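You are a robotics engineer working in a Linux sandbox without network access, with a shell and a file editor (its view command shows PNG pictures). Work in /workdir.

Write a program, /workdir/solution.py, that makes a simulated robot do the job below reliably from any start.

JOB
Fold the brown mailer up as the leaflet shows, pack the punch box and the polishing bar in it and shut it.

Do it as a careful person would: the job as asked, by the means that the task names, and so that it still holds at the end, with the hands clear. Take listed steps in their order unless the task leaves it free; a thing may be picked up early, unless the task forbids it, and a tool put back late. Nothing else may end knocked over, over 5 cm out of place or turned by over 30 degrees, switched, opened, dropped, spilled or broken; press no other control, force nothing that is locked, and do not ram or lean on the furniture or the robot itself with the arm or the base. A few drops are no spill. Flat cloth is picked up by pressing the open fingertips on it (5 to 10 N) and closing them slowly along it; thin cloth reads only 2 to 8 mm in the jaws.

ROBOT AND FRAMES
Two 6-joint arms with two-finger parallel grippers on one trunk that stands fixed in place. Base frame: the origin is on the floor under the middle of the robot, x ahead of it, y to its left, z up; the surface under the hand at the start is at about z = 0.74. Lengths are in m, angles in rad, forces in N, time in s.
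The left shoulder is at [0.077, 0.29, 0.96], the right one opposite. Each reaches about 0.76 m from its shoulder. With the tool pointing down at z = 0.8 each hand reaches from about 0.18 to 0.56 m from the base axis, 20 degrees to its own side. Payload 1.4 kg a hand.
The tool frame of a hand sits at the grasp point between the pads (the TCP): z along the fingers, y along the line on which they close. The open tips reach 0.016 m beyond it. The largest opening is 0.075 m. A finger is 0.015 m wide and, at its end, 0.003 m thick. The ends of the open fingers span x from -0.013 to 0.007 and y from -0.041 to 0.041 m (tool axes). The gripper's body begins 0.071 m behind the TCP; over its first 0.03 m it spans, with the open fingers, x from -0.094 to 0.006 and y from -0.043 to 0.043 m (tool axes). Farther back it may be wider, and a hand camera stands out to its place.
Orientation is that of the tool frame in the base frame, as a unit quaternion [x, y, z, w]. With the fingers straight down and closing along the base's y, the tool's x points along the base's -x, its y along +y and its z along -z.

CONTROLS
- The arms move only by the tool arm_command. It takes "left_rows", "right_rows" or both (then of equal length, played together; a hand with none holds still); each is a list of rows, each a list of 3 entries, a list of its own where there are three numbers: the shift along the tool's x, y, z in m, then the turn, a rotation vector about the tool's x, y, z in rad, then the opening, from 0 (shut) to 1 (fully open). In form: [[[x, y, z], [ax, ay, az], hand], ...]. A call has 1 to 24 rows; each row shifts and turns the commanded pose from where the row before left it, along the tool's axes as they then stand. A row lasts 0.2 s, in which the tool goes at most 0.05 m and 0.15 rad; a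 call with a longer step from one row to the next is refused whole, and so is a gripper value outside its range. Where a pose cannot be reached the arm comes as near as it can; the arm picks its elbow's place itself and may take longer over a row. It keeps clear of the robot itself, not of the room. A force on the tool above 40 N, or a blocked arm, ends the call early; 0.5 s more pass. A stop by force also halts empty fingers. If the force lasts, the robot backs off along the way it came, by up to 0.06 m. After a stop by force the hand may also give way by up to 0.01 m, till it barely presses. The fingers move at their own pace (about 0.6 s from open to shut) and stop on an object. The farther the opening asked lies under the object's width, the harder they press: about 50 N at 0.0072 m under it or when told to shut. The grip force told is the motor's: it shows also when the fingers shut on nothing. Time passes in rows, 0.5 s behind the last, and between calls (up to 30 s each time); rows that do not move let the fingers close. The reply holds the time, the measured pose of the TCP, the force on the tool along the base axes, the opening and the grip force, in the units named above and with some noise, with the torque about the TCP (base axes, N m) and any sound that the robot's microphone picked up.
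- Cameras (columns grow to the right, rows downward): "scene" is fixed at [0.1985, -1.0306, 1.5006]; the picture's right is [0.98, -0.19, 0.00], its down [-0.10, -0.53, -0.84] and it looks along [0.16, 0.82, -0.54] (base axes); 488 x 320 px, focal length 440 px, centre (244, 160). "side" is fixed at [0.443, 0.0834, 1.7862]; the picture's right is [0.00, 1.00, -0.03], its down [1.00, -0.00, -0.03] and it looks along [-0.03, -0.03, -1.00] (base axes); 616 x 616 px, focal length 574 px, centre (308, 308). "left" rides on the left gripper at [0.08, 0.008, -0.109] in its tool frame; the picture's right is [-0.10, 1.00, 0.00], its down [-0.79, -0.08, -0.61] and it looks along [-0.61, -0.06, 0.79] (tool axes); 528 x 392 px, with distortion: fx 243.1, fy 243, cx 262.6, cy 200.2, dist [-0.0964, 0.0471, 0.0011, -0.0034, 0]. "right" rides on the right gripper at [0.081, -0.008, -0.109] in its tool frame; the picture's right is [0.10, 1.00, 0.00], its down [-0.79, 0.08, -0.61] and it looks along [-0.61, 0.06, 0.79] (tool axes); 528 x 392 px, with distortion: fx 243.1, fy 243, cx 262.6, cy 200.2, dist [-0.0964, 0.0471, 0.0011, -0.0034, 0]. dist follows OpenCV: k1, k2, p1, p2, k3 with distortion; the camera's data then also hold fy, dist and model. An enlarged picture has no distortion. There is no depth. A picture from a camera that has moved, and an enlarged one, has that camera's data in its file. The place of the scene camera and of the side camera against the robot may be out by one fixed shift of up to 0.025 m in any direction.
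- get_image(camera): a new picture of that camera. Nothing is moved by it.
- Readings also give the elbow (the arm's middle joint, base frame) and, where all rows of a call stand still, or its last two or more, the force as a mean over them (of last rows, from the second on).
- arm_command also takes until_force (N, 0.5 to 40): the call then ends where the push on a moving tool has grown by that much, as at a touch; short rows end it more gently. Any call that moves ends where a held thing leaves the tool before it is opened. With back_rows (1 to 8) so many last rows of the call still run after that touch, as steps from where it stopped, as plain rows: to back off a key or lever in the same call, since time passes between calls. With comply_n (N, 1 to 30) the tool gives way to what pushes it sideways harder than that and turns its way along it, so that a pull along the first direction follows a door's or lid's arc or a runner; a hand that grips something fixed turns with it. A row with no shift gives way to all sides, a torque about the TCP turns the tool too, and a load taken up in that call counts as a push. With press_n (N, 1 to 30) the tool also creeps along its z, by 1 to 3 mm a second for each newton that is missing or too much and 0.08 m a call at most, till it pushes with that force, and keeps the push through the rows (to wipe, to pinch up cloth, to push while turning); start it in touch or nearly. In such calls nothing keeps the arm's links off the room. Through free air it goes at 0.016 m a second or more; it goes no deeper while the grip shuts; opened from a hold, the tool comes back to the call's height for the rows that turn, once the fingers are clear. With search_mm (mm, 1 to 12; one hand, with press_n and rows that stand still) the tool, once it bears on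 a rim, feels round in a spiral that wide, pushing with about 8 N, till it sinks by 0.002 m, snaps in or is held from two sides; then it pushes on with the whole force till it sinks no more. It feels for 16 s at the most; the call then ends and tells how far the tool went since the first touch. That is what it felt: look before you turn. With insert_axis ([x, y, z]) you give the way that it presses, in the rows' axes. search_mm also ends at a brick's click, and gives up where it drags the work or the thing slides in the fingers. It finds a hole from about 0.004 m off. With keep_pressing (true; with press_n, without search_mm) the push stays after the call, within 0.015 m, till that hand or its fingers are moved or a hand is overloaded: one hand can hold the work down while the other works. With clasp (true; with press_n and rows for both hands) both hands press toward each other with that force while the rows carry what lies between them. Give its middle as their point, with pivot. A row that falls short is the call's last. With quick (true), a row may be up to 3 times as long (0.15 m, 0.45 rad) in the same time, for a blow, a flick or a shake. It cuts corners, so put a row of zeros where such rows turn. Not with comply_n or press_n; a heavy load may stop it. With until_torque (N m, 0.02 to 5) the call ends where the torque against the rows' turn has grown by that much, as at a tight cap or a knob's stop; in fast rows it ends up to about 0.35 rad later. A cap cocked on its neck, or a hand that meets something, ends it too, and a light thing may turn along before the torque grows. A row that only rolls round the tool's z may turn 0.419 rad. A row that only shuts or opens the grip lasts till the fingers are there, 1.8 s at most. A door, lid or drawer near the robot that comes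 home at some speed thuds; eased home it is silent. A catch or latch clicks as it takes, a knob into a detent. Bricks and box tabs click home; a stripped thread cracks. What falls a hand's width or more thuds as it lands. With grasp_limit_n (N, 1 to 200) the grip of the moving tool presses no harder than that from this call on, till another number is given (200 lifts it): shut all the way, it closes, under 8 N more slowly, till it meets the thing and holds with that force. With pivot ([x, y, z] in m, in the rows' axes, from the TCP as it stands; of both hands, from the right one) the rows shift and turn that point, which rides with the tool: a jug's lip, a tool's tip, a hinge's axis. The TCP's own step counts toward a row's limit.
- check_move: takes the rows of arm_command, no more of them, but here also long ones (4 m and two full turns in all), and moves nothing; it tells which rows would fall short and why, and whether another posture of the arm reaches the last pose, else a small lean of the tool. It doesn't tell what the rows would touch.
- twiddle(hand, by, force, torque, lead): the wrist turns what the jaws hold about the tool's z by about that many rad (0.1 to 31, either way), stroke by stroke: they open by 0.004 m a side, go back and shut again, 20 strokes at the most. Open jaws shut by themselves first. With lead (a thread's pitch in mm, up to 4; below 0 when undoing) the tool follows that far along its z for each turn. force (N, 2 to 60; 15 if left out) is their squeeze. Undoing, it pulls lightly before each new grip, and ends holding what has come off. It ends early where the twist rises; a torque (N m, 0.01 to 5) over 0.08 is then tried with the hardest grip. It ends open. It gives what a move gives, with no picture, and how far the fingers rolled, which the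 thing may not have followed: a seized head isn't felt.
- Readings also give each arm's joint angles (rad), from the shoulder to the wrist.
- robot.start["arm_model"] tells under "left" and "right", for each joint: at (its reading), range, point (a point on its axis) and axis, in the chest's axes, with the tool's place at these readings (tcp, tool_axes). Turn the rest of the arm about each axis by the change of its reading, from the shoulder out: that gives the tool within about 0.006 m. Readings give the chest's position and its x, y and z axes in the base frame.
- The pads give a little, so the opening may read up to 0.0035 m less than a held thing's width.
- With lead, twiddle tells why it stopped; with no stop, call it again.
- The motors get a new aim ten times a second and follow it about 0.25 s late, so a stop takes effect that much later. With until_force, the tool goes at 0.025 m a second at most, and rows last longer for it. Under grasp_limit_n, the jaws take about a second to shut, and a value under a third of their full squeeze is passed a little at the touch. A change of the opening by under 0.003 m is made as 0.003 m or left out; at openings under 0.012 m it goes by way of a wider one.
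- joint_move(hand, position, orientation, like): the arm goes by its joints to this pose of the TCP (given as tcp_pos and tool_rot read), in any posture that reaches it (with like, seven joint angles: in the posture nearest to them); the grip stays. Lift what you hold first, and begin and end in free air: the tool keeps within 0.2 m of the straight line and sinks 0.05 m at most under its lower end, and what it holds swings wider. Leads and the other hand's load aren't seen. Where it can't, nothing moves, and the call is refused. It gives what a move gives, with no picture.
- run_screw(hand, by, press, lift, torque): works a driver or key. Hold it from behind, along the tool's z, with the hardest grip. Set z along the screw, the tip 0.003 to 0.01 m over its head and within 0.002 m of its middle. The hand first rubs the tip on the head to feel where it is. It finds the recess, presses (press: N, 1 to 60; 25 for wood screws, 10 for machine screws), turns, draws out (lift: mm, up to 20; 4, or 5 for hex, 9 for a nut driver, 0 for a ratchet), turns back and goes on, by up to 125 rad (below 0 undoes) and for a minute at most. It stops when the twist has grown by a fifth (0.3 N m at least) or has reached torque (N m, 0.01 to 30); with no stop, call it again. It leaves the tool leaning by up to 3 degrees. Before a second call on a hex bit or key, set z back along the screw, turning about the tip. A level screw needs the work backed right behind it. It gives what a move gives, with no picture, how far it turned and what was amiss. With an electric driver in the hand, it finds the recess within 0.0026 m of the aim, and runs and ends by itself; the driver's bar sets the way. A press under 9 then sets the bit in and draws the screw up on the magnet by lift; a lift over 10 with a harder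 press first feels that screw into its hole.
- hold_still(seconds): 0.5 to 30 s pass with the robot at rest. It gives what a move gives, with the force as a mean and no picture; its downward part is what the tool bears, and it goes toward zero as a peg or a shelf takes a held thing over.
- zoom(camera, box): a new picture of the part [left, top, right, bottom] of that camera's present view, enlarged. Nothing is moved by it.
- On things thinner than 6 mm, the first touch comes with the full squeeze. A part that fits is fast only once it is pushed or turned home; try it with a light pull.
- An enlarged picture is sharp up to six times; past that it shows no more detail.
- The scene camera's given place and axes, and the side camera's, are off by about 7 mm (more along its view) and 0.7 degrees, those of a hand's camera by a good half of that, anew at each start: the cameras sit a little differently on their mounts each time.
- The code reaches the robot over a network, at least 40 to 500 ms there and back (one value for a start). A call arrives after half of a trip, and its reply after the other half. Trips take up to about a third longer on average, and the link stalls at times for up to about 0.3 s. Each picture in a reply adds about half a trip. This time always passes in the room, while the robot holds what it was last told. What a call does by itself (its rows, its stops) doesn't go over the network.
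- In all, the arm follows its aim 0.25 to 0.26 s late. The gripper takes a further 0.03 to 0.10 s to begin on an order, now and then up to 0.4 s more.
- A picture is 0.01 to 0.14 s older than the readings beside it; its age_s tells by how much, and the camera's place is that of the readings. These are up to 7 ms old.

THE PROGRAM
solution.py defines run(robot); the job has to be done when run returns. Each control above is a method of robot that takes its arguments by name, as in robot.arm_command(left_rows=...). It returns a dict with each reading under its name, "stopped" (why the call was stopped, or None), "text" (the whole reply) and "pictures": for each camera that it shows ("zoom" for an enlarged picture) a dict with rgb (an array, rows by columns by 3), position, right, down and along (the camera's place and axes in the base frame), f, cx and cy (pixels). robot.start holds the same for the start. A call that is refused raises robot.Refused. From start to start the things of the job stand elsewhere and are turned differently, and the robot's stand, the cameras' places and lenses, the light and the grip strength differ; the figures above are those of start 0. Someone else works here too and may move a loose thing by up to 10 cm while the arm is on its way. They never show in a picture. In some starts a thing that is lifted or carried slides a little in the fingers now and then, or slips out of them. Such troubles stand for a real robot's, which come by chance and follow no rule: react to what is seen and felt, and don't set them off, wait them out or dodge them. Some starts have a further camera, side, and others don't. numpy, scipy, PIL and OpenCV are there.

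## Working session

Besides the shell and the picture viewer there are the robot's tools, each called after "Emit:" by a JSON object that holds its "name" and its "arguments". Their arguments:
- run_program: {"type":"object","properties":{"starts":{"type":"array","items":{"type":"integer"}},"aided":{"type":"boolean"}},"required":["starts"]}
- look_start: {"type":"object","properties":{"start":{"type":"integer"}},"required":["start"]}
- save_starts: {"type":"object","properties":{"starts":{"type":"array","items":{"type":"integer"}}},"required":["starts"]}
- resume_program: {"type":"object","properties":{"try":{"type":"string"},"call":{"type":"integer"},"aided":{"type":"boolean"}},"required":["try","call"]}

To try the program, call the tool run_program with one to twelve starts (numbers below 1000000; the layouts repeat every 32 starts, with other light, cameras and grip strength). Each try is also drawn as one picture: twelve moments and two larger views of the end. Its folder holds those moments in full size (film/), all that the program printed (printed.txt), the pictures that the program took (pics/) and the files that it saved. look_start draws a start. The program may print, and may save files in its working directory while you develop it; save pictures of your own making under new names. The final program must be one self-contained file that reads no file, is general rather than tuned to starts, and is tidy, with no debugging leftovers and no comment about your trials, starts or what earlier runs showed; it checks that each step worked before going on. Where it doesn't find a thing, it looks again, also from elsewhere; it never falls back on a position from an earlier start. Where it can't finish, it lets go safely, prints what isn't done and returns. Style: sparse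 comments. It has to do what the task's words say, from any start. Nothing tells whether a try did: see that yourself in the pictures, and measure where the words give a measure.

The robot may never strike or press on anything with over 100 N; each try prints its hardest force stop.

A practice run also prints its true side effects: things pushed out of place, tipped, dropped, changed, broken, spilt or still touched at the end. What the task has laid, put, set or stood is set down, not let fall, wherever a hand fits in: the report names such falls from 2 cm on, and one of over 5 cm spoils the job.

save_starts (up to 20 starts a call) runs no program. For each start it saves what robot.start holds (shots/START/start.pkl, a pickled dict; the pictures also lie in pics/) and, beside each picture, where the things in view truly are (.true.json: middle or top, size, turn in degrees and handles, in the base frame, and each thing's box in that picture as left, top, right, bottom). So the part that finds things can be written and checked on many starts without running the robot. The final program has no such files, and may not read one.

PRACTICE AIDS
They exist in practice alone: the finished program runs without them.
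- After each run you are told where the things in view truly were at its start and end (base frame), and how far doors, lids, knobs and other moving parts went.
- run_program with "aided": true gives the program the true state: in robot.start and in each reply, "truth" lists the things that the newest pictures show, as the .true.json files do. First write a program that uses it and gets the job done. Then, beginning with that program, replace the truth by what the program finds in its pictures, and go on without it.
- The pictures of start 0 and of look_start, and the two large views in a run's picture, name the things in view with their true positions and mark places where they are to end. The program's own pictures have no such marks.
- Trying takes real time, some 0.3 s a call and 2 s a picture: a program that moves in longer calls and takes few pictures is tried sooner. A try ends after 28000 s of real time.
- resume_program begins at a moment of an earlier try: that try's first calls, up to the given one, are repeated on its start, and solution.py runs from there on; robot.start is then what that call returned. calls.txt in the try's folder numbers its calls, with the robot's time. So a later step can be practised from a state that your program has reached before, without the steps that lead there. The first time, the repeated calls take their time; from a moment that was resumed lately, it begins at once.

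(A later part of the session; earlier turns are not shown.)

Emit:
{"name": "run_program", "arguments": {"starts": [2004,3205,3206,3208,3209,3212,3215,3219,3223,3227,3229], "aided": true}}

```text
start 2004: the program ran to its end; ended at 910 s after 400 calls; force stops 0; side effects: none; picture: runs/076_start2004/film.png
truly, at the start (base frame, m): brown mailer middle [0.467, -0.207, 0.741], turned 10.0 degrees; punch box middle [0.412, 0.25, 0.748], turned 5.0 degrees; brown mailer inside top [0.466, -0.203, 0.743], turned 10.0 degrees; polishing bar middle [0.427, -0.44, 0.748], turned -121.0 degrees; brown mailer left lid wing middle [0.354, -0.072, 0.741], turned to 0.0 degrees (shut 90.0, open 0.0); brown mailer tuck flap middle [0.429, 0.014, 0.741], turned to -0.0 degrees (shut 90.0, open 0.0); brown mailer lid middle [0.441, -0.057, 0.741], turned to -0.0 degrees (shut 90.0, open 0.0); brown mailer left back ear middle [0.36, -0.149, 0.741], turned to 0.0 degrees (shut 90.0, open 0.0); white tray middle [0.45, -0.71, 0.752], turned -90.0 degrees; brown mailer back wall middle [0.454, -0.131, 0.741], turned to -0.0 degrees (shut 90.0, open 0.0); brown mailer right lid wing middle [0.528, -0.042, 0.741], turned to 0.0 degrees (shut 90.0, open 0.0); brown mailer left wall top middle [0.328, -0.231, 0.741], turned to -0.0 degrees (shut 90.0, open 0.0); brown mailer left inner wall middle [0.297, -0.236, 0.741], turned to -0.0 degrees (shut 90.0, open 0.0); brown mailer left outer wall middle [0.361, -0.225, 0.741], turned to -0.0 degrees (shut 90.0, open 0.0); brown mailer right back ear middle [0.548, -0.117, 0.741], turned to 0.0 degrees (shut 90.0, open 0.0); brown mailer left front ear middle [0.386, -0.297, 0.741], turned to -0.0 degrees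 (shut 90.0, open 0.0)
truly, at the end (base frame, m): brown mailer middle [0.429, -0.005, 0.741], turned -86.0 degrees; punch box middle [0.434, 0.001, 0.751], turned -82.0 degrees; brown mailer inside top [0.433, -0.005, 0.743], turned -86.0 degrees; polishing bar middle [0.434, -0.001, 0.768], turned -90.0 degrees; brown mailer left wall top middle [0.424, 0.07, 0.8], turned to 93.3 degrees (shut 90.0, open 0.0); brown mailer right wall top middle [0.435, -0.08, 0.8], turned to 92.2 degrees (shut 90.0, open 0.0); brown mailer left front ear middle [0.397, 0.068, 0.77], turned to 89.4 degrees (shut 90.0, open 0.0); brown mailer left outer wall middle [0.424, 0.073, 0.771], turned to 89.5 degrees (shut 90.0, open 0.0); brown mailer right front ear middle [0.408, -0.082, 0.77], turned to 89.4 degrees (shut 90.0, open 0.0); brown mailer left inner wall middle [0.424, 0.066, 0.771], turned to 86.0 degrees (shut 90.0, open 0.0); brown mailer left lid wing middle [0.426, 0.062, 0.777], turned to 90.2 degrees (shut 90.0, open 0.0); brown mailer right outer wall middle [0.435, -0.083, 0.771], turned to 89.5 degrees (shut 90.0, open 0.0); brown mailer left back ear middle [0.45, 0.072, 0.769], turned to 89.4 degrees (shut 90.0, open 0.0); brown mailer right inner wall middle [0.435, -0.076, 0.771], turned to 87.1 degrees (shut 90.0, open 0.0); brown mailer right lid wing middle [0.436, -0.071, 0.777], turned to 91.8 degrees (shut 90.0, open 0.0); brown mailer right back ear middle [0.461, -0.078, 0.769], turned to 89.4 degrees (shut 90.0, open 0.0)
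truly, parts that move: brown mailer left lid wing turns from 90 (shut) to 0 (open) degrees: 0 at the start, -1.2 to 157.1 on the way, 90.2 at the end; brown mailer tuck flap turns from 90 (shut) to 0 (open) degrees: -0 at the start, -12 to 131 on the way, 88.1 at the end; brown mailer lid turns from 90 (shut) to 0 (open) degrees: -0 at the start, -3.5 to 91.5 on the way, 91.5 at the end; brown mailer left back ear turns from 90 (shut) to 0 (open) degrees: 0 at the start, 0 to 154.5 on the way, 89.4 at the end; brown mailer back wall turns from 90 (shut) to 0 (open) degrees: -0 at the start, -0.1 to 132.5 on the way, 91.3 at the end; brown mailer right lid wing turns from 90 (shut) to 0 (open) degrees: 0 at the start, -1.7 to 160.7 on the way, 91.8 at the end; brown mailer left wall top turns from 90 (shut) to 0 (open) degrees: -0 at the start, -0 to 99.3 on the way, 93.3 at the end; brown mailer left inner wall turns from 90 (shut) to 0 (open) degrees: -0 at the start, -0 to 109.2 on the way, 86 at the end
#47 survey 474,-198,10.8 edge 0.254 widths 0.328 0.538 ['scene', 'side']  true 467,-207,9.8 pun err [  -1.    -3.2 -183.4] pol err [-0.1  3.3 -0.5]
#398 look 433,1,-84.8 tuck=85 wR=85 wL=39 share 0.89 ERR 1,-2,0.1 wR=-7 wL=-52 (4.2s)
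#398 894s stage 13 shut the lid: ok in 1

start 3205: the program ran to its end; ended at 804 s after 371 calls; force stops 0; side effects: none; picture: runs/076_start3205/film.png
truly, at the start (base frame, m): brown mailer middle [0.386, 0.104, 0.741], turned -166.0 degrees; punch box middle [0.497, 0.287, 0.748], turned 179.0 degrees; brown mailer inside top [0.387, 0.1, 0.743], turned -166.0 degrees; polishing bar middle [0.269, -0.239, 0.748], turned 76.0 degrees; brown mailer right back ear middle [0.312, 0.007, 0.741], turned to 0.0 degrees (shut 90.0, open 0.0); brown mailer right lid wing middle [0.337, -0.065, 0.741], turned to 0.0 degrees (shut 90.0, open 0.0); brown mailer right wall top middle [0.25, 0.07, 0.741], turned to -0.0 degrees (shut 90.0, open 0.0); brown mailer right inner wall middle [0.219, 0.062, 0.741], turned to -0.0 degrees (shut 90.0, open 0.0); brown mailer right outer wall middle [0.281, 0.078, 0.741], turned to -0.0 degrees (shut 90.0, open 0.0); brown mailer back wall middle [0.405, 0.029, 0.741], turned to -0.0 degrees (shut 90.0, open 0.0); brown mailer lid middle [0.423, -0.044, 0.741], turned to -0.0 degrees (shut 90.0, open 0.0); brown mailer tuck flap middle [0.44, -0.114, 0.741], turned to -0.0 degrees (shut 90.0, open 0.0); brown mailer right front ear middle [0.275, 0.154, 0.741], turned to -0.0 degrees (shut 90.0, open 0.0); brown mailer front wall middle [0.368, 0.178, 0.741], turned to 0.0 degrees (shut 90.0, open 0.0); brown mailer left front ear middle [0.461, 0.2, 0.741], turned to -0.0 degrees (shut 90.0, open 0.0); brown mailer left lid wing middle [0.509, -0.023, 0.741], turned to 0.0 degrees (shut 90.0, open 0.0)
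truly, at the end (base frame, m): brown mailer middle [0.415, 0.002, 0.741], turned -83.0 degrees; punch box middle [0.419, 0.004, 0.751], turned 101.0 degrees; brown mailer inside top [0.419, 0.003, 0.743], turned -83.0 degrees; polishing bar middle [0.414, 0.006, 0.768], turned -85.0 degrees; brown mailer left wall top middle [0.406, 0.077, 0.8], turned to 94.0 degrees (shut 90.0, open 0.0); brown mailer right wall top middle [0.423, -0.073, 0.801], turned to 79.1 degrees (shut 90.0, open 0.0); brown mailer right front ear middle [0.396, -0.076, 0.77], turned to 89.4 degrees (shut 90.0, open 0.0); brown mailer left front ear middle [0.379, 0.074, 0.77], turned to 89.4 degrees (shut 90.0, open 0.0); brown mailer left outer wall middle [0.406, 0.08, 0.771], turned to 89.5 degrees (shut 90.0, open 0.0); brown mailer right outer wall middle [0.424, -0.076, 0.771], turned to 89.6 degrees (shut 90.0, open 0.0); brown mailer right inner wall middle [0.423, -0.069, 0.773], turned to 100.0 degrees (shut 90.0, open 0.0); brown mailer left inner wall middle [0.407, 0.073, 0.771], turned to 85.3 degrees (shut 90.0, open 0.0); brown mailer left lid wing middle [0.409, 0.069, 0.777], turned to 90.5 degrees (shut 90.0, open 0.0); brown mailer right lid wing middle [0.424, -0.063, 0.777], turned to 92.5 degrees (shut 90.0, open 0.0); brown mailer left back ear middle [0.433, 0.08, 0.769], turned to 89.4 degrees (shut 90.0, open 0.0); brown mailer right back ear middle [0.45, -0.069, 0.769], turned to 89.4 degrees (shut 90.0, open 0.0)
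truly, parts that move: brown mailer right back ear turns from 90 (shut) to 0 (open) degrees: 0 at the start, 0 to 157 on the way, 89.4 at the end; brown mailer right lid wing turns from 90 (shut) to 0 (open) degrees: 0 at the start, 0 to 162.4 on the way, 92.5 at the end; brown mailer right wall top turns from 90 (shut) to 0 (open) degrees: -0 at the start, -0.2 to 86.4 on the way, 79.1 at the end; brown mailer right inner wall turns from 90 (shut) to 0 (open) degrees: -0 at the start, -0.1 to 111.2 on the way, 100 at the end; brown mailer right outer wall turns from 90 (shut) to 0 (open) degrees: -0 at the start, -0.1 to 90.5 on the way, 89.6 at the end; brown mailer back wall turns from 90 (shut) to 0 (open) degrees: -0 at the start, -0.2 to 134.1 on the way, 91.3 at the end; brown mailer lid turns from 90 (shut) to 0 (open) degrees: -0 at the start, -1.7 to 91.5 on the way, 91.5 at the end; brown mailer tuck flap turns from 90 (shut) to 0 (open) degrees: -0 at the start, -11.1 to 127 on the way, 88.1 at the end
#47 survey 398,100,-166.7 edge 0.208 widths 0.468 0.402 ['scene', 'side']  true 386,104,-166.1 pun err [  -0.    -0.8 -360.3] pol err [  1.    3.3 180.1]
#369 794s stage 13 shut the lid: ok in 1

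start 3206: the program ran to its end; ended at 932 s after 391 calls; force stops 0; side effects: none; picture: runs/076_start3206/film.png
truly, at the start (base frame, m): brown mailer middle [0.346, -0.051, 0.741], turned -134.0 degrees; punch box middle [0.283, 0.164, 0.748], turned 22.0 degrees; brown mailer inside top [0.349, -0.053, 0.743], turned -134.0 degrees; polishing bar middle [0.333, -0.348, 0.748], turned 156.0 degrees; brown mailer front wall middle [0.291, 0.002, 0.741], turned to 0.0 degrees (shut 90.0, open 0.0); brown mailer right back ear middle [0.335, -0.172, 0.741], turned to 0.0 degrees (shut 90.0, open 0.0); brown mailer right lid wing middle [0.396, -0.22, 0.741], turned to 0.0 degrees (shut 90.0, open 0.0); brown mailer left front ear middle [0.358, 0.071, 0.741], turned to -0.0 degrees (shut 90.0, open 0.0); brown mailer right outer wall middle [0.272, -0.129, 0.741], turned to -0.0 degrees (shut 90.0, open 0.0); brown mailer right wall top middle [0.249, -0.153, 0.741], turned to -0.0 degrees (shut 90.0, open 0.0); brown mailer right inner wall middle [0.227, -0.176, 0.741], turned to -0.0 degrees (shut 90.0, open 0.0); brown mailer right front ear middle [0.226, -0.068, 0.741], turned to -0.0 degrees (shut 90.0, open 0.0); brown mailer back wall middle [0.402, -0.104, 0.741], turned to -0.0 degrees (shut 90.0, open 0.0); brown mailer lid middle [0.457, -0.156, 0.741], turned to -0.0 degrees (shut 90.0, open 0.0); brown mailer left outer wall middle [0.421, 0.027, 0.741], turned to -0.0 degrees (shut 90.0, open 0.0); brown mailer left wall top middle [0.444, 0.051, 0.741], turned to -0.0 degrees (shut 90.0, open 0.0)
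truly, at the end (base frame, m): brown mailer middle [0.427, -0.006, 0.741], turned -84.0 degrees; punch box middle [0.432, -0.005, 0.751], turned -81.0 degrees; brown mailer inside top [0.431, -0.005, 0.743], turned -84.0 degrees; polishing bar middle [0.433, -0.007, 0.768], turned -88.0 degrees; brown mailer left wall top middle [0.42, 0.069, 0.8], turned to 92.5 degrees (shut 90.0, open 0.0); brown mailer right wall top middle [0.435, -0.08, 0.8], turned to 91.2 degrees (shut 90.0, open 0.0); brown mailer left front ear middle [0.393, 0.066, 0.77], turned to 89.4 degrees (shut 90.0, open 0.0); brown mailer left outer wall middle [0.419, 0.073, 0.771], turned to 89.5 degrees (shut 90.0, open 0.0); brown mailer right front ear middle [0.408, -0.083, 0.77], turned to 89.4 degrees (shut 90.0, open 0.0); brown mailer left inner wall middle [0.42, 0.065, 0.771], turned to 86.8 degrees (shut 90.0, open 0.0); brown mailer left lid wing middle [0.422, 0.061, 0.777], turned to 91.3 degrees (shut 90.0, open 0.0); brown mailer left back ear middle [0.446, 0.072, 0.769], turned to 89.4 degrees (shut 90.0, open 0.0); brown mailer right outer wall middle [0.435, -0.084, 0.771], turned to 89.5 degrees (shut 90.0, open 0.0); brown mailer right inner wall middle [0.435, -0.077, 0.772], turned to 88.1 degrees (shut 90.0, open 0.0); brown mailer right lid wing middle [0.436, -0.071, 0.777], turned to 92.0 degrees (shut 90.0, open 0.0); battery cell middle [0.525, 0.485, 0.765], turned 90.0 degrees
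truly, parts that move: brown mailer front wall turns from 90 (shut) to 0 (open) degrees: 0 at the start, 0 to 134.9 on the way, 89.1 at the end; brown mailer right back ear turns from 90 (shut) to 0 (open) degrees: 0 at the start, 0 to 148.4 on the way, 89.4 at the end; brown mailer right lid wing turns from 90 (shut) to 0 (open) degrees: 0 at the start, -0.3 to 160.1 on the way, 92 at the end; brown mailer left front ear turns from 90 (shut) to 0 (open) degrees: -0 at the start, -1.4 to 161.9 on the way, 89.4 at the end; brown mailer right outer wall turns from 90 (shut) to 0 (open) degrees: -0 at the start, -0.1 to 90.4 on the way, 89.5 at the end; brown mailer right wall top turns from 90 (shut) to 0 (open) degrees: -0 at the start, -0 to 95 on the way, 91.2 at the end; brown mailer right inner wall turns from 90 (shut) to 0 (open) degrees: -0 at the start, -0 to 111.6 on the way, 88.1 at the end; brown mailer right front ear turns from 90 (shut) to 0 (open) degrees: -0 at the start, -0.8 to 163 on the way, 89.4 at the end
#47 survey 341,-45,-132.7 edge 0.192 widths 0.378 0.488 ['scene', 'side']  true 346,-51,-133.6 pun err [ 0.9 -0.8 -0.1] pol err [0.2 1.7 0.3]
#389 917s stage 13 shut the lid: ok in 1

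start 3208: the program ran to its end; ended at 845 s after 399 calls; force stops 0; side effects: none; picture: runs/076_start3208/film.png
truly, at the start (base frame, m): brown mailer middle [0.413, 0.066, 0.741], turned -97.0 degrees; punch box middle [0.423, 0.359, 0.748], turned 125.0 degrees; brown mailer inside top [0.417, 0.066, 0.743], turned -97.0 degrees; polishing bar middle [0.432, -0.291, 0.748], turned -141.0 degrees; brown mailer left front ear middle [0.349, 0.17, 0.741], turned to -0.0 degrees (shut 90.0, open 0.0); brown mailer left outer wall middle [0.425, 0.173, 0.741], turned to -0.0 degrees (shut 90.0, open 0.0); brown mailer left wall top middle [0.429, 0.206, 0.741], turned to -0.0 degrees (shut 90.0, open 0.0); brown mailer left inner wall middle [0.433, 0.238, 0.741], turned to -0.0 degrees (shut 90.0, open 0.0); brown mailer front wall middle [0.336, 0.075, 0.741], turned to 0.0 degrees (shut 90.0, open 0.0); brown mailer left back ear middle [0.499, 0.152, 0.741], turned to 0.0 degrees (shut 90.0, open 0.0); brown mailer right front ear middle [0.326, -0.02, 0.741], turned to -0.0 degrees (shut 90.0, open 0.0); brown mailer right inner wall middle [0.392, -0.106, 0.741], turned to -0.0 degrees (shut 90.0, open 0.0); brown mailer right wall top middle [0.396, -0.074, 0.741], turned to -0.0 degrees (shut 90.0, open 0.0); brown mailer right outer wall middle [0.4, -0.041, 0.741], turned to -0.0 degrees (shut 90.0, open 0.0); brown mailer back wall middle [0.489, 0.057, 0.741], turned to -0.0 degrees (shut 90.0, open 0.0); brown mailer left lid wing middle [0.574, 0.136, 0.741], turned to 0.0 degrees (shut 90.0, open 0.0)
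truly, at the end (base frame, m): brown mailer middle [0.422, 0.003, 0.741], turned -88.0 degrees; punch box middle [0.428, 0.003, 0.751], turned 96.0 degrees; brown mailer inside top [0.426, 0.004, 0.743], turned -88.0 degrees; polishing bar middle [0.426, 0.004, 0.768], turned 90.0 degrees; brown mailer left wall top middle [0.42, 0.079, 0.8], turned to 94.0 degrees (shut 90.0, open 0.0); brown mailer right wall top middle [0.425, -0.072, 0.8], turned to 92.7 degrees (shut 90.0, open 0.0); brown mailer left front ear middle [0.393, 0.078, 0.77], turned to 89.4 degrees (shut 90.0, open 0.0); brown mailer left outer wall middle [0.42, 0.082, 0.771], turned to 89.5 degrees (shut 90.0, open 0.0); brown mailer right front ear middle [0.398, -0.073, 0.77], turned to 89.4 degrees (shut 90.0, open 0.0); brown mailer left lid wing middle [0.422, 0.07, 0.777], turned to 90.2 degrees (shut 90.0, open 0.0); brown mailer left inner wall middle [0.42, 0.075, 0.771], turned to 85.3 degrees (shut 90.0, open 0.0); brown mailer right outer wall middle [0.425, -0.075, 0.771], turned to 89.5 degrees (shut 90.0, open 0.0); brown mailer right inner wall middle [0.425, -0.068, 0.771], turned to 86.6 degrees (shut 90.0, open 0.0); brown mailer left back ear middle [0.446, 0.079, 0.769], turned to 89.4 degrees (shut 90.0, open 0.0); brown mailer right lid wing middle [0.426, -0.062, 0.777], turned to 94.4 degrees (shut 90.0, open 0.0); brown mailer right back ear middle [0.451, -0.071, 0.769], turned to 89.4 degrees (shut 90.0, open 0.0)
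truly, parts that move: brown mailer left front ear turns from 90 (shut) to 0 (open) degrees: -0 at the start, -2.8 to 162.7 on the way, 89.4 at the end; brown mailer left outer wall turns from 90 (shut) to 0 (open) degrees: -0 at the start, -1.5 to 90.5 on the way, 89.5 at the end; brown mailer left wall top turns from 90 (shut) to 0 (open) degrees: -0 at the start, -0 to 99 on the way, 94 at the end; brown mailer left inner wall turns from 90 (shut) to 0 (open) degrees: -0 at the start, -0 to 105.5 on the way, 85.3 at the end; brown mailer front wall turns from 90 (shut) to 0 (open) degrees: 0 at the start, 0 to 135.6 on the way, 89.1 at the end; brown mailer left back ear turns from 90 (shut) to 0 (open) degrees: 0 at the start, -0.6 to 158 on the way, 89.4 at the end; brown mailer right front ear turns from 90 (shut) to 0 (open) degrees: -0 at the start, -1.5 to 159.9 on the way, 89.4 at the end; brown mailer right inner wall turns from 90 (shut) to 0 (open) degrees: -0 at the start, -0 to 110.6 on the way, 86.6 at the end
#47 survey 407,67,-96.7 edge 0.294 widths 0.470 0.398 ['scene', 'side']  true 413,66,-96.8 pun err [-0.5 -1.5 -0.9] pol err [-0.5  2.8 -0.3]
#397 834s stage 13 shut the lid: ok in 1

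start 3209: the program ran to its end; ended at 777 s after 370 calls; force stops 0; side effects: none; picture: runs/076_start3209/film.png
truly, at the start (base frame, m): brown mailer middle [0.445, -0.005, 0.741], turned -111.0 degrees; punch box middle [0.437, 0.357, 0.748], turned 62.0 degrees; brown mailer inside top [0.449, -0.007, 0.743], turned -111.0 degrees; polishing bar middle [0.622, -0.186, 0.748], turned 4.0 degrees; brown mailer left front ear middle [0.409, 0.111, 0.741], turned to -0.0 degrees (shut 90.0, open 0.0); brown mailer front wall middle [0.374, 0.022, 0.741], turned to 0.0 degrees (shut 90.0, open 0.0); brown mailer left outer wall middle [0.484, 0.096, 0.741], turned to -0.0 degrees (shut 90.0, open 0.0); brown mailer left wall top middle [0.496, 0.126, 0.741], turned to -0.0 degrees (shut 90.0, open 0.0); brown mailer left inner wall middle [0.507, 0.156, 0.741], turned to -0.0 degrees (shut 90.0, open 0.0); brown mailer right front ear middle [0.341, -0.067, 0.741], turned to -0.0 degrees (shut 90.0, open 0.0); white tray middle [0.5, -0.56, 0.752], turned -90.0 degrees; brown mailer left back ear middle [0.55, 0.057, 0.741], turned to 0.0 degrees (shut 90.0, open 0.0); brown mailer right outer wall middle [0.406, -0.106, 0.741], turned to -0.0 degrees (shut 90.0, open 0.0); brown mailer back wall middle [0.517, -0.033, 0.741], turned to -0.0 degrees (shut 90.0, open 0.0); brown mailer right wall top middle [0.395, -0.137, 0.741], turned to -0.0 degrees (shut 90.0, open 0.0); brown mailer right back ear middle [0.481, -0.121, 0.741], turned to 0.0 degrees (shut 90.0, open 0.0)
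truly, at the end (base frame, m): brown mailer middle [0.428, 0.002, 0.741], turned -88.0 degrees; punch box middle [0.433, 0.007, 0.751], turned -85.0 degrees; brown mailer inside top [0.432, 0.002, 0.743], turned -88.0 degrees; polishing bar middle [0.436, 0.005, 0.768], turned 89.0 degrees; brown mailer left wall top middle [0.425, 0.077, 0.8], turned to 93.7 degrees (shut 90.0, open 0.0); brown mailer right wall top middle [0.432, -0.073, 0.8], turned to 92.8 degrees (shut 90.0, open 0.0); brown mailer left front ear middle [0.398, 0.076, 0.77], turned to 89.4 degrees (shut 90.0, open 0.0); brown mailer left outer wall middle [0.425, 0.08, 0.771], turned to 89.5 degrees (shut 90.0, open 0.0); brown mailer right front ear middle [0.404, -0.074, 0.77], turned to 89.4 degrees (shut 90.0, open 0.0); brown mailer left inner wall middle [0.425, 0.073, 0.771], turned to 85.6 degrees (shut 90.0, open 0.0); brown mailer left lid wing middle [0.427, 0.069, 0.777], turned to 90.5 degrees (shut 90.0, open 0.0); brown mailer right outer wall middle [0.432, -0.077, 0.771], turned to 89.5 degrees (shut 90.0, open 0.0); brown mailer left back ear middle [0.451, 0.078, 0.769], turned to 89.4 degrees (shut 90.0, open 0.0); brown mailer right inner wall middle [0.431, -0.07, 0.771], turned to 86.5 degrees (shut 90.0, open 0.0); brown mailer right lid wing middle [0.433, -0.065, 0.777], turned to 90.8 degrees (shut 90.0, open 0.0); brown mailer right back ear middle [0.458, -0.072, 0.769], turned to 89.4 degrees (shut 90.0, open 0.0)
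truly, parts that move: brown mailer left front ear turns from 90 (shut) to 0 (open) degrees: -0 at the start, -1.5 to 161.9 on the way, 89.4 at the end; brown mailer front wall turns from 90 (shut) to 0 (open) degrees: 0 at the start, 0 to 135.4 on the way, 89.1 at the end; brown mailer left outer wall turns from 90 (shut) to 0 (open) degrees: -0 at the start, -0.4 to 90.5 on the way, 89.5 at the end; brown mailer left wall top turns from 90 (shut) to 0 (open) degrees: -0 at the start, -0 to 99.1 on the way, 93.7 at the end; brown mailer left inner wall turns from 90 (shut) to 0 (open) degrees: -0 at the start, -0 to 111.5 on the way, 85.6 at the end; brown mailer right front ear turns from 90 (shut) to 0 (open) degrees: -0 at the start, -1.3 to 163.2 on the way, 89.4 at the end; brown mailer left back ear turns from 90 (shut) to 0 (open) degrees: 0 at the start, -0.6 to 160.9 on the way, 89.4 at the end; brown mailer right outer wall turns from 90 (shut) to 0 (open) degrees: -0 at the start, -0.1 to 90.4 on the way, 89.5 at the end
#49 survey 444,-1,-110.3 edge 0.300 widths 0.472 0.386 ['scene', 'side']  true 445,-5,-111.0 pun err [-0.6 -3.1  0.6] pol err [  -1.8    0.9 -180.6]
#227 look 431,2,-94.4 front=77 back=92 share 0.80 ERR -2,0,-0.1 front=-12 (0.1s)
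#368 769s stage 13 shut the lid: ok in 1

start 3212: the program ran to its end; ended at 895 s after 397 calls; force stops 0; side effects: none; picture: runs/076_start3212/film.png
truly, at the start (base frame, m): brown mailer middle [0.508, 0.185, 0.741], turned -173.0 degrees; punch box middle [0.52, 0.362, 0.748], turned -102.0 degrees; brown mailer inside top [0.509, 0.181, 0.743], turned -173.0 degrees; polishing bar middle [0.435, -0.172, 0.748], turned 123.0 degrees; white tray middle [0.55, -0.51, 0.752], turned -90.0 degrees; brown mailer right front ear middle [0.405, 0.249, 0.741], turned to -0.0 degrees (shut 90.0, open 0.0); brown mailer right inner wall middle [0.337, 0.165, 0.741], turned to -0.0 degrees (shut 90.0, open 0.0); brown mailer right wall top middle [0.369, 0.169, 0.741], turned to -0.0 degrees (shut 90.0, open 0.0)
truly, at the end (base frame, m): brown mailer middle [0.426, 0.004, 0.741], turned -87.0 degrees; punch box middle [0.434, 0.008, 0.751], turned 96.0 degrees; brown mailer inside top [0.43, 0.005, 0.743], turned -87.0 degrees; polishing bar middle [0.43, 0.006, 0.768], turned -90.0 degrees; brown mailer left wall top middle [0.423, 0.08, 0.8], turned to 93.1 degrees (shut 90.0, open 0.0); brown mailer right wall top middle [0.43, -0.071, 0.8], turned to 92.1 degrees (shut 90.0, open 0.0); brown mailer left front ear middle [0.395, 0.078, 0.77], turned to 89.4 degrees (shut 90.0, open 0.0); brown mailer left outer wall middle [0.422, 0.083, 0.771], turned to 89.5 degrees (shut 90.0, open 0.0); brown mailer right front ear middle [0.403, -0.072, 0.77], turned to 89.4 degrees (shut 90.0, open 0.0); brown mailer left lid wing middle [0.425, 0.072, 0.777], turned to 89.6 degrees (shut 90.0, open 0.0); brown mailer left inner wall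 middle [0.423, 0.076, 0.771], turned to 86.2 degrees (shut 90.0, open 0.0); brown mailer right outer wall middle [0.43, -0.074, 0.771], turned to 89.5 degrees (shut 90.0, open 0.0); brown mailer left back ear middle [0.449, 0.081, 0.769], turned to 89.4 degrees (shut 90.0, open 0.0); brown mailer right inner wall middle [0.43, -0.067, 0.771], turned to 87.2 degrees (shut 90.0, open 0.0); brown mailer right lid wing middle [0.431, -0.061, 0.777], turned to 92.9 degrees (shut 90.0, open 0.0); brown mailer right back ear middle [0.456, -0.069, 0.769], turned to 89.4 degrees (shut 90.0, open 0.0)
truly, parts that move: brown mailer right front ear turns from 90 (shut) to 0 (open) degrees: -0 at the start, -1.8 to 163.2 on the way, 89.4 at the end; brown mailer right inner wall turns from 90 (shut) to 0 (open) degrees: -0 at the start, -0 to 109.8 on the way, 87.2 at the end; brown mailer right wall top turns from 90 (shut) to 0 (open) degrees: -0 at the start, -0.1 to 93.5 on the way, 92.1 at the end; brown mailer right outer wall turns from 90 (shut) to 0 (open) degrees: -0 at the start, -0.2 to 90.4 on the way, 89.5 at the end; brown mailer front wall turns from 90 (shut) to 0 (open) degrees: 0 at the start, 0 to 135.9 on the way, 89.1 at the end; brown mailer right back ear turns from 90 (shut) to 0 (open) degrees: 0 at the start, -0.5 to 148.3 on the way, 89.4 at the end; brown mailer back wall turns from 90 (shut) to 0 (open) degrees: -0 at the start, -0.3 to 134.7 on the way, 91.3 at the end; brown mailer left front ear turns from 90 (shut) to 0 (open) degrees: -0 at the start, -1.9 to 161.1 on the way, 89.4 at the end
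#49 survey 507,186,-173.1 edge 0.348 widths 0.520 0.344 ['scene', 'side']  true 508,185,-173.2 pun err [ 0.5 -1.3 -1.1] pol err [  -0.4    0.4 -181. ]
#61 raise the lid: stopped in row 3 (right hand): the held thing left the tool; the commanded pose is now the measured one
#122 242s stage 1 raise the lid: ok in 2
#395 look 426,6,-87.1 tuck=98 wL=114 share 0.93 ERR 1,1,0.0 tuck=10 wL=25 (4.7s)
#395 882s stage 13 shut the lid: ok in 1

start 3215: the program ran to its end; ended at 816 s after 409 calls; force stops 0; side effects: none; picture: runs/076_start3215/film.png
truly, at the start (base frame, m): brown mailer middle [0.432, 0.01, 0.741], turned -82.0 degrees; punch box middle [0.43, 0.319, 0.748], turned -140.0 degrees; brown mailer inside top [0.436, 0.011, 0.743], turned -82.0 degrees; polishing bar middle [0.533, -0.288, 0.748], turned -51.0 degrees; brown mailer right front ear middle [0.372, -0.096, 0.741], turned to -0.0 degrees (shut 90.0, open 0.0); brown mailer front wall middle [0.356, -0.001, 0.741], turned to 0.0 degrees (shut 90.0, open 0.0); brown mailer right outer wall middle [0.448, -0.097, 0.741], turned to -0.0 degrees (shut 90.0, open 0.0); brown mailer right wall top middle [0.453, -0.129, 0.741], turned to -0.0 degrees (shut 90.0, open 0.0); brown mailer right inner wall middle [0.458, -0.161, 0.741], turned to -0.0 degrees (shut 90.0, open 0.0); brown mailer left front ear middle [0.343, 0.093, 0.741], turned to -0.0 degrees (shut 90.0, open 0.0); brown mailer right back ear middle [0.521, -0.073, 0.741], turned to 0.0 degrees (shut 90.0, open 0.0); brown mailer back wall middle [0.509, 0.021, 0.741], turned to -0.0 degrees (shut 90.0, open 0.0); brown mailer left outer wall middle [0.416, 0.117, 0.741], turned to -0.0 degrees (shut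 90.0, open 0.0); brown mailer left wall top middle [0.411, 0.149, 0.741], turned to -0.0 degrees (shut 90.0, open 0.0); brown mailer left back ear middle [0.493, 0.116, 0.741], turned to 0.0 degrees (shut 90.0, open 0.0); brown mailer right lid wing middle [0.596, -0.055, 0.741], turned to 0.0 degrees (shut 90.0, open 0.0)
truly, at the end (base frame, m): brown mailer middle [0.427, 0.003, 0.741], turned -83.0 degrees; punch box middle [0.432, 0.007, 0.751], turned 100.0 degrees; brown mailer inside top [0.431, 0.004, 0.743], turned -83.0 degrees; polishing bar middle [0.43, 0.005, 0.768], turned 93.0 degrees; brown mailer left wall top middle [0.418, 0.078, 0.8], turned to 93.6 degrees (shut 90.0, open 0.0); brown mailer right wall top middle [0.436, -0.072, 0.8], turned to 92.8 degrees (shut 90.0, open 0.0); brown mailer right front ear middle [0.408, -0.075, 0.77], turned to 89.4 degrees (shut 90.0, open 0.0); brown mailer left front ear middle [0.391, 0.074, 0.77], turned to 89.4 degrees (shut 90.0, open 0.0); brown mailer left outer wall middle [0.417, 0.081, 0.771], turned to 89.5 degrees (shut 90.0, open 0.0); brown mailer right outer wall middle [0.436, -0.075, 0.771], turned to 89.5 degrees (shut 90.0, open 0.0); brown mailer left lid wing middle [0.42, 0.07, 0.777], turned to 89.2 degrees (shut 90.0, open 0.0); brown mailer left inner wall middle [0.418, 0.074, 0.771], turned to 85.7 degrees (shut 90.0, open 0.0); brown mailer right inner wall middle [0.435, -0.068, 0.771], turned to 86.5 degrees (shut 90.0, open 0.0); brown mailer right lid wing middle [0.436, -0.062, 0.777], turned to 94.0 degrees (shut 90.0, open 0.0); brown mailer left back ear middle [0.444, 0.081, 0.769], turned to 89.4 degrees (shut 90.0, open 0.0); brown mailer right back ear middle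 [0.462, -0.068, 0.769], turned to 89.4 degrees (shut 90.0, open 0.0)
truly, parts that move: brown mailer right front ear turns from 90 (shut) to 0 (open) degrees: -0 at the start, -1.8 to 161.4 on the way, 89.4 at the end; brown mailer front wall turns from 90 (shut) to 0 (open) degrees: 0 at the start, 0 to 135.7 on the way, 89.1 at the end; brown mailer right outer wall turns from 90 (shut) to 0 (open) degrees: -0 at the start, -0.1 to 90.6 on the way, 89.5 at the end; brown mailer right wall top turns from 90 (shut) to 0 (open) degrees: -0 at the start, -0 to 95 on the way, 92.8 at the end; brown mailer right inner wall turns from 90 (shut) to 0 (open) degrees: -0 at the start, -0 to 111.4 on the way, 86.5 at the end; brown mailer left front ear turns from 90 (shut) to 0 (open) degrees: -0 at the start, -1.7 to 163.5 on the way, 89.4 at the end; brown mailer right back ear turns from 90 (shut) to 0 (open) degrees: 0 at the start, -0.9 to 152.7 on the way, 89.4 at the end; brown mailer back wall turns from 90 (shut) to 0 (open) degrees: -0 at the start, -0.3 to 134.3 on the way, 91.3 at the end
#49 survey 433,5,-81.8 edge 0.300 widths 0.466 0.402 ['scene', 'side']  true 432,10,-81.5 pun err [-0.2 -2.   0.9] pol err [ -0.9   0.7 180.3]
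#407 look 427,-1,-83.4 back=94 tuck=87 wR=107 wL=39 share 0.86 ERR -0,0,-0.0 wR=13 wL=-50 (4.2s)
#407 807s stage 13 shut the lid: ok in 1

start 3219: the program ran to its end; ended at 852 s after 386 calls; force stops 0; side effects: none; picture: runs/076_start3219/film.png
truly, at the start (base frame, m): brown mailer middle [0.446, -0.119, 0.741], turned -43.0 degrees; punch box middle [0.378, 0.135, 0.748], turned 132.0 degrees; brown mailer inside top [0.449, -0.116, 0.743], turned -43.0 degrees; polishing bar middle [0.401, -0.363, 0.748], turned -95.0 degrees; brown mailer left inner wall middle [0.321, 0.0, 0.741], turned to -0.0 degrees (shut 90.0, open 0.0); brown mailer left wall top middle [0.344, -0.022, 0.741], turned to -0.0 degrees (shut 90.0, open 0.0); brown mailer left outer wall middle [0.368, -0.045, 0.741], turned to -0.0 degrees (shut 90.0, open 0.0); brown mailer left back ear middle [0.429, 0.001, 0.741], turned to 0.0 degrees (shut 90.0, open 0.0); brown mailer left front ear middle [0.325, -0.108, 0.741], turned to -0.0 degrees (shut 90.0, open 0.0); brown mailer left lid wing middle [0.487, 0.052, 0.741], turned to 0.0 degrees (shut 90.0, open 0.0); brown mailer back wall middle [0.499, -0.063, 0.741], turned to -0.0 degrees (shut 90.0, open 0.0); brown mailer front wall middle [0.394, -0.175, 0.741], turned to 0.0 degrees (shut 90.0, open 0.0); brown mailer lid middle [0.551, -0.009, 0.741], turned to -0.0 degrees (shut 90.0, open 0.0); brown mailer tuck flap middle [0.6, 0.043, 0.741], turned to -0.0 degrees (shut 90.0, open 0.0); brown mailer right back ear middle [0.568, -0.13, 0.741], turned to 0.0 degrees (shut 90.0, open 0.0); brown mailer right front ear middle [0.464, -0.24, 0.741], turned to -0.0 degrees (shut 90.0, open 0.0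)
truly, at the end (base frame, m): brown mailer middle [0.435, -0.005, 0.741], turned -86.0 degrees; punch box middle [0.44, 0.0, 0.751], turned 99.0 degrees; brown mailer inside top [0.439, -0.004, 0.743], turned -86.0 degrees; polishing bar middle [0.441, -0.004, 0.768], turned -90.0 degrees; brown mailer left wall top middle [0.429, 0.07, 0.8], turned to 93.5 degrees (shut 90.0, open 0.0); brown mailer right wall top middle [0.44, -0.08, 0.8], turned to 93.5 degrees (shut 90.0, open 0.0); brown mailer left front ear middle [0.402, 0.068, 0.77], turned to 89.4 degrees (shut 90.0, open 0.0); brown mailer left outer wall middle [0.429, 0.074, 0.771], turned to 89.5 degrees (shut 90.0, open 0.0); brown mailer right front ear middle [0.413, -0.082, 0.77], turned to 89.4 degrees (shut 90.0, open 0.0); brown mailer left inner wall middle [0.43, 0.067, 0.771], turned to 85.8 degrees (shut 90.0, open 0.0); brown mailer left lid wing middle [0.431, 0.062, 0.777], turned to 90.8 degrees (shut 90.0, open 0.0); brown mailer right outer wall middle [0.44, -0.083, 0.771], turned to 89.5 degrees (shut 90.0, open 0.0); brown mailer left back ear middle [0.455, 0.072, 0.769], turned to 89.4 degrees (shut 90.0, open 0.0); brown mailer right inner wall middle [0.44, -0.076, 0.771], turned to 85.8 degrees (shut 90.0, open 0.0); brown mailer right lid wing middle [0.441, -0.07, 0.777], turned to 94.8 degrees (shut 90.0, open 0.0); brown mailer right back ear middle [0.466, -0.078, 0.769], turned to 89.4 degrees (shut 90.0, open 0.0)
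truly, parts that move: brown mailer left inner wall turns from 90 (shut) to 0 (open) degrees: -0 at the start, -0.1 to 110.5 on the way, 85.8 at the end; brown mailer left wall top turns from 90 (shut) to 0 (open) degrees: -0 at the start, -0.1 to 99.3 on the way, 93.5 at the end; brown mailer left outer wall turns from 90 (shut) to 0 (open) degrees: -0 at the start, -0 to 90.4 on the way, 89.5 at the end; brown mailer left back ear turns from 90 (shut) to 0 (open) degrees: 0 at the start, 0 to 152.8 on the way, 89.4 at the end; brown mailer left front ear turns from 90 (shut) to 0 (open) degrees: -0 at the start, -2 to 163.6 on the way, 89.4 at the end; brown mailer left lid wing turns from 90 (shut) to 0 (open) degrees: 0 at the start, -1 to 158.6 on the way, 90.8 at the end; brown mailer back wall turns from 90 (shut) to 0 (open) degrees: -0 at the start, -0.2 to 133.5 on the way, 91.3 at the end; brown mailer front wall turns from 90 (shut) to 0 (open) degrees: 0 at the start, 0 to 136 on the way, 89.1 at the end
#48 survey 442,-111,-42.7 edge 0.296 widths 0.326 0.536 ['scene', 'side']  true 446,-119,-43.5 pun err [-0.4 -2.1 -0.3] pol err [ 0.6  1.4 -0.2]
#384 838s stage 13 shut the lid: ok in 1

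start 3223: the program ran to its end; ended at 223 s after 127 calls; force stops 0; side effects: none; picture: runs/076_start3223/film.png
truly, at the start (base frame, m): brown mailer middle [0.351, -0.106, 0.741], turned 118.0 degrees; punch box middle [0.314, 0.319, 0.748], turned -155.0 degrees; brown mailer inside top [0.347, -0.108, 0.743], turned 118.0 degrees; polishing bar middle [0.294, -0.307, 0.748], turned -124.0 degrees; brown mailer left back ear middle [0.329, -0.226, 0.741], turned to 0.0 degrees (shut 90.0, open 0.0); brown mailer left lid wing middle [0.258, -0.256, 0.741], turned to 0.0 degrees (shut 90.0, open 0.0); brown mailer back wall middle [0.283, -0.142, 0.741], turned to -0.0 degrees (shut 90.0, open 0.0); brown mailer left outer wall middle [0.402, -0.201, 0.741], turned to -0.0 degrees (shut 90.0, open 0.0); brown mailer left wall top middle [0.417, -0.23, 0.741], turned to -0.0 degrees (shut 90.0, open 0.0); brown mailer lid middle [0.216, -0.178, 0.741], turned to -0.0 degrees (shut 90.0, open 0.0); brown mailer left inner wall middle [0.432, -0.258, 0.741], turned to -0.0 degrees (shut 90.0, open 0.0); brown mailer tuck flap middle [0.153, -0.212, 0.741], turned to -0.0 degrees (shut 90.0, open 0.0); brown mailer left front ear middle [0.462, -0.154, 0.741], turned to -0.0 degrees (shut 90.0, open 0.0); battery cell middle [0.525, 0.585, 0.765], turned 90.0 degrees; brown mailer right back ear middle [0.239, -0.057, 0.741], turned to 0.0 degrees (shut 90.0, open 0.0); brown mailer right lid wing middle [0.175, -0.1, 0.741], turned to 0.0 degrees (shut 90.0, open 0.0)
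truly, at the end (base frame, m): brown mailer middle [0.351, -0.106, 0.741], turned 118.0 degrees; punch box middle [0.316, 0.342, 0.748], turned 149.0 degrees; brown mailer inside top [0.347, -0.108, 0.743], turned 118.0 degrees; polishing bar middle [0.288, -0.308, 0.748], turned -127.0 degrees; brown mailer left lid wing middle [0.258, -0.256, 0.741], turned to 0.0 degrees (shut 90.0, open 0.0); brown mailer left back ear middle [0.329, -0.226, 0.741], turned to 0.0 degrees (shut 90.0, open 0.0); brown mailer left wall top middle [0.417, -0.23, 0.741], turned to -0.0 degrees (shut 90.0, open 0.0); brown mailer left inner wall middle [0.432, -0.258, 0.741], turned to -0.0 degrees (shut 90.0, open 0.0); brown mailer lid middle [0.216, -0.178, 0.741], turned to -0.0 degrees (shut 90.0, open 0.0); brown mailer left outer wall middle [0.402, -0.201, 0.741], turned to -0.0 degrees (shut 90.0, open 0.0); brown mailer back wall middle [0.283, -0.142, 0.741], turned to -0.0 degrees (shut 90.0, open 0.0); brown mailer tuck flap middle [0.153, -0.212, 0.741], turned to -0.0 degrees (shut 90.0, open 0.0); brown mailer left front ear middle [0.462, -0.154, 0.741], turned to -0.0 degrees (shut 90.0, open 0.0); brown mailer right lid wing middle [0.175, -0.1, 0.741], turned to 0.0 degrees (shut 90.0, open 0.0); brown mailer right inner wall middle [0.269, 0.046, 0.741], turned to -0.0 degrees (shut 90.0, open 0.0); brown mailer right back ear middle [0.239, -0.057, 0.741], turned to 0.0 degrees (shut 90.0, open 0.0)
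truly, parts that move: brown mailer left back ear turns from 90 (shut) to 0 (open) degrees: 0 at the start, 0 to 0 on the way, 0 at the end; brown mailer left lid wing turns from 90 (shut) to 0 (open) degrees: 0 at the start, 0 to 0 on the way, 0 at the end; brown mailer back wall turns from 90 (shut) to 0 (open) degrees: -0 at the start, -0 to -0 on the way, -0 at the end; brown mailer left outer wall turns from 90 (shut) to 0 (open) degrees: -0 at the start, -0 to -0 on the way, -0 at the end; brown mailer left wall top turns from 90 (shut) to 0 (open) degrees: -0 at the start, -0 to -0 on the way, -0 at the end; brown mailer lid turns from 90 (shut) to 0 (open) degrees: -0 at the start, -0 to -0 on the way, -0 at the end; brown mailer left inner wall turns from 90 (shut) to 0 (open) degrees: -0 at the start, -0 to -0 on the way, -0 at the end; brown mailer tuck flap turns from 90 (shut) to 0 (open) degrees: -0 at the start, -0 to -0 on the way, -0 at the end
#49 survey 359,-99,119.1 edge 0.206 widths 0.476 0.390 ['scene', 'side']  true 351,-106,118.2 pun err [ 0.7 -2.   0.3] pol err [ 0.7  1.5 -0. ]
#61 raise the lid: row 5 (row 5: the arm would meet the robot's body; short by 0.004 m and 0.0 rad)
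#78 raise the lid: row 6 (row 6: the arm would meet the robot's body; short by 0.005 m and 0.0 rad)
#95 raise the lid: row 6 (row 6: the arm would meet the robot's body; short by 0.004 m and 0.0 rad)
#112 raise the lid: row 6 (row 6: the arm would meet the robot's body; short by 0.005 m and 0.0 rad)
#124 215s stage 1 raise the lid: FAILED in 4
#124 not done: raise the lid, fold the front wall, fold the back wall, fold the left ears, fold the right ears, lock the right side wall, lock the left side wall, pack the punch box, pack the polishing bar, fold the right wing, fold the tuck flap, fold the left wing, shut the lid

start 3227: the program ran to its end; ended at 811 s after 394 calls; force stops 0; side effects: none; picture: runs/076_start3227/film.png
truly, at the start (base frame, m): brown mailer middle [0.422, 0.109, 0.741], turned -111.0 degrees; punch box middle [0.499, 0.368, 0.748], turned -33.0 degrees; brown mailer inside top [0.426, 0.107, 0.743], turned -111.0 degrees; polishing bar middle [0.534, -0.17, 0.748], turned 124.0 degrees; white tray middle [0.5, -0.51, 0.752], turned -90.0 degrees; battery cover middle [0.53, 0.735, 0.77], turned -90.0 degrees; battery cell middle [0.625, 0.635, 0.765], turned 90.0 degrees; brown mailer left front ear middle [0.385, 0.225, 0.741], turned to -0.0 degrees (shut 90.0, open 0.0); brown mailer left inner wall middle [0.483, 0.271, 0.741], turned to -0.0 degrees (shut 90.0, open 0.0); brown mailer left wall top middle [0.471, 0.241, 0.741], turned to -0.0 degrees (shut 90.0, open 0.0); cell block middle [0.655, 0.69, 0.748], turned -90.0 degrees
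truly, at the end (base frame, m): brown mailer middle [0.428, 0.003, 0.741], turned -86.0 degrees; punch box middle [0.433, 0.007, 0.751], turned -84.0 degrees; brown mailer inside top [0.432, 0.003, 0.743], turned -86.0 degrees; polishing bar middle [0.431, 0.003, 0.768], turned 91.0 degrees; brown mailer left wall top middle [0.423, 0.078, 0.8], turned to 93.1 degrees (shut 90.0, open 0.0); brown mailer right wall top middle [0.433, -0.072, 0.8], turned to 92.0 degrees (shut 90.0, open 0.0); brown mailer left front ear middle [0.396, 0.076, 0.77], turned to 89.4 degrees (shut 90.0, open 0.0); brown mailer right front ear middle [0.405, -0.074, 0.77], turned to 89.4 degrees (shut 90.0, open 0.0); brown mailer left outer wall middle [0.423, 0.081, 0.771], turned to 89.5 degrees (shut 90.0, open 0.0); brown mailer right outer wall middle [0.433, -0.076, 0.771], turned to 89.5 degrees (shut 90.0, open 0.0); brown mailer left inner wall middle [0.423, 0.074, 0.771], turned to 86.2 degrees (shut 90.0, open 0.0); brown mailer left lid wing middle [0.425, 0.07, 0.777], turned to 90.3 degrees (shut 90.0, open 0.0); brown mailer right inner wall middle [0.432, -0.069, 0.771], turned to 87.3 degrees (shut 90.0, open 0.0); brown mailer right lid wing middle [0.434, -0.063, 0.777], turned to 92.0 degrees (shut 90.0, open 0.0); brown mailer left back ear middle [0.449, 0.079, 0.769], turned to 89.4 degrees (shut 90.0, open 0.0); brown mailer right back ear middle [0.459, -0.071, 0.769], turned to 89.4 degrees (shut 90.0, open 0.0)
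truly, parts that move: brown mailer left front ear turns from 90 (shut) to 0 (open) degrees: -0 at the start, -1.9 to 161.6 on the way, 89.4 at the end; brown mailer left inner wall turns from 90 (shut) to 0 (open) degrees: -0 at the start, -0 to 111.2 on the way, 86.2 at the end; brown mailer left wall top turns from 90 (shut) to 0 (open) degrees: -0 at the start, -0 to 99.3 on the way, 93.1 at the end; brown mailer front wall turns from 90 (shut) to 0 (open) degrees: 0 at the start, 0 to 135.8 on the way, 89.1 at the end; brown mailer left outer wall turns from 90 (shut) to 0 (open) degrees: -0 at the start, -0.7 to 90.4 on the way, 89.5 at the end; brown mailer left back ear turns from 90 (shut) to 0 (open) degrees: 0 at the start, -0.6 to 147.3 on the way, 89.4 at the end; brown mailer right front ear turns from 90 (shut) to 0 (open) degrees: -0 at the start, -1.8 to 161.9 on the way, 89.4 at the end; brown mailer back wall turns from 90 (shut) to 0 (open) degrees: -0 at the start, -0.2 to 134.3 on the way, 91.3 at the end
#49 survey 420,109,-110.4 edge 0.298 widths 0.522 0.346 ['scene', 'side']  true 422,109,-110.6 pun err [ -0.4   0.6 359.2] pol err [-0.3  2.1 -0.6]
#392 802s stage 13 shut the lid: ok in 1

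start 3229: the program ran to its end; ended at 968 s after 394 calls; force stops 0; side effects: none; picture: runs/076_start3229/film.png
truly, at the start (base frame, m): brown mailer middle [0.435, 0.003, 0.741], turned -76.0 degrees; punch box middle [0.496, 0.27, 0.748], turned 63.0 degrees; brown mailer inside top [0.439, 0.004, 0.743], turned -76.0 degrees; polishing bar middle [0.639, -0.245, 0.748], turned 7.0 degrees; white tray middle [0.5, -0.61, 0.752], turned -90.0 degrees; battery cover middle [0.53, 0.635, 0.77], turned -90.0 degrees; brown mailer left inner wall middle [0.393, 0.171, 0.741], turned to -0.0 degrees (shut 90.0, open 0.0); brown mailer right inner wall middle [0.477, -0.165, 0.741], turned to -0.0 degrees (shut 90.0, open 0.0); brown mailer right front ear middle [0.385, -0.108, 0.741], turned to -0.0 degrees (shut 90.0, open 0.0); battery cell middle [0.625, 0.535, 0.765], turned 90.0 degrees
truly, at the end (base frame, m): brown mailer middle [0.413, 0.0, 0.741], turned -87.0 degrees; punch box middle [0.416, 0.006, 0.751], turned -85.0 degrees; brown mailer inside top [0.417, 0.0, 0.743], turned -87.0 degrees; polishing bar middle [0.419, 0.003, 0.768], turned 89.0 degrees; brown mailer left wall top middle [0.409, 0.075, 0.8], turned to 93.7 degrees (shut 90.0, open 0.0); brown mailer right wall top middle [0.416, -0.076, 0.8], turned to 93.5 degrees (shut 90.0, open 0.0); brown mailer left front ear middle [0.382, 0.073, 0.77], turned to 89.4 degrees (shut 90.0, open 0.0); brown mailer right front ear middle [0.389, -0.077, 0.77], turned to 89.4 degrees (shut 90.0, open 0.0); brown mailer left outer wall middle [0.409, 0.078, 0.771], turned to 89.5 degrees (shut 90.0, open 0.0); brown mailer right outer wall middle [0.416, -0.079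, 0.771], turned to 89.5 degrees (shut 90.0, open 0.0); brown mailer left inner wall middle [0.41, 0.071, 0.771], turned to 85.6 degrees (shut 90.0, open 0.0); brown mailer left lid wing middle [0.411, 0.066, 0.777], turned to 90.7 degrees (shut 90.0, open 0.0); brown mailer right inner wall middle [0.416, -0.072, 0.771], turned to 85.8 degrees (shut 90.0, open 0.0); brown mailer right lid wing middle [0.417, -0.067, 0.777], turned to 90.7 degrees (shut 90.0, open 0.0); brown mailer left back ear middle [0.436, 0.076, 0.769], turned to 89.4 degrees (shut 90.0, open 0.0); brown mailer right back ear middle [0.442, -0.074, 0.769], turned to 89.4 degrees (shut 90.0, open 0.0)
truly, parts that move: brown mailer left inner wall turns from 90 (shut) to 0 (open) degrees: -0 at the start, -0.1 to 111.5 on the way, 85.6 at the end; brown mailer right inner wall turns from 90 (shut) to 0 (open) degrees: -0 at the start, -0 to 111.6 on the way, 85.8 at the end; brown mailer right front ear turns from 90 (shut) to 0 (open) degrees: -0 at the start, -1.8 to 162.1 on the way, 89.4 at the end; brown mailer left wall top turns from 90 (shut) to 0 (open) degrees: -0 at the start, -0.1 to 99.2 on the way, 93.7 at the end; brown mailer left outer wall turns from 90 (shut) to 0 (open) degrees: -0 at the start, -0.1 to 90.5 on the way, 89.5 at the end; brown mailer left front ear turns from 90 (shut) to 0 (open) degrees: -0 at the start, -1.6 to 163.1 on the way, 89.4 at the end; brown mailer left back ear turns from 90 (shut) to 0 (open) degrees: 0 at the start, 0 to 156.2 on the way, 89.4 at the end; brown mailer left lid wing turns from 90 (shut) to 0 (open) degrees: 0 at the start, -0.9 to 157.8 on the way, 90.7 at the end
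#48 survey 445,5,-76.0 edge 0.310 widths 0.420 0.444 ['scene', 'side']  true 435,3,-76.0 pun err [-1.3 -1.6  1.3] pol err [-1.2  1.3 -0.4]
#248 look 434,1,-94.4 front=81 share 0.83 ERR -1,-0,-0.3 front=-7 (0.0s)
#392 look 423,1,-87.4 tuck=95 wL=85 share 0.91 ERR 0,-1,-0.2 tuck=7 wL=-6 (4.0s)
#392 954s stage 13 shut the lid: ok in 1
```

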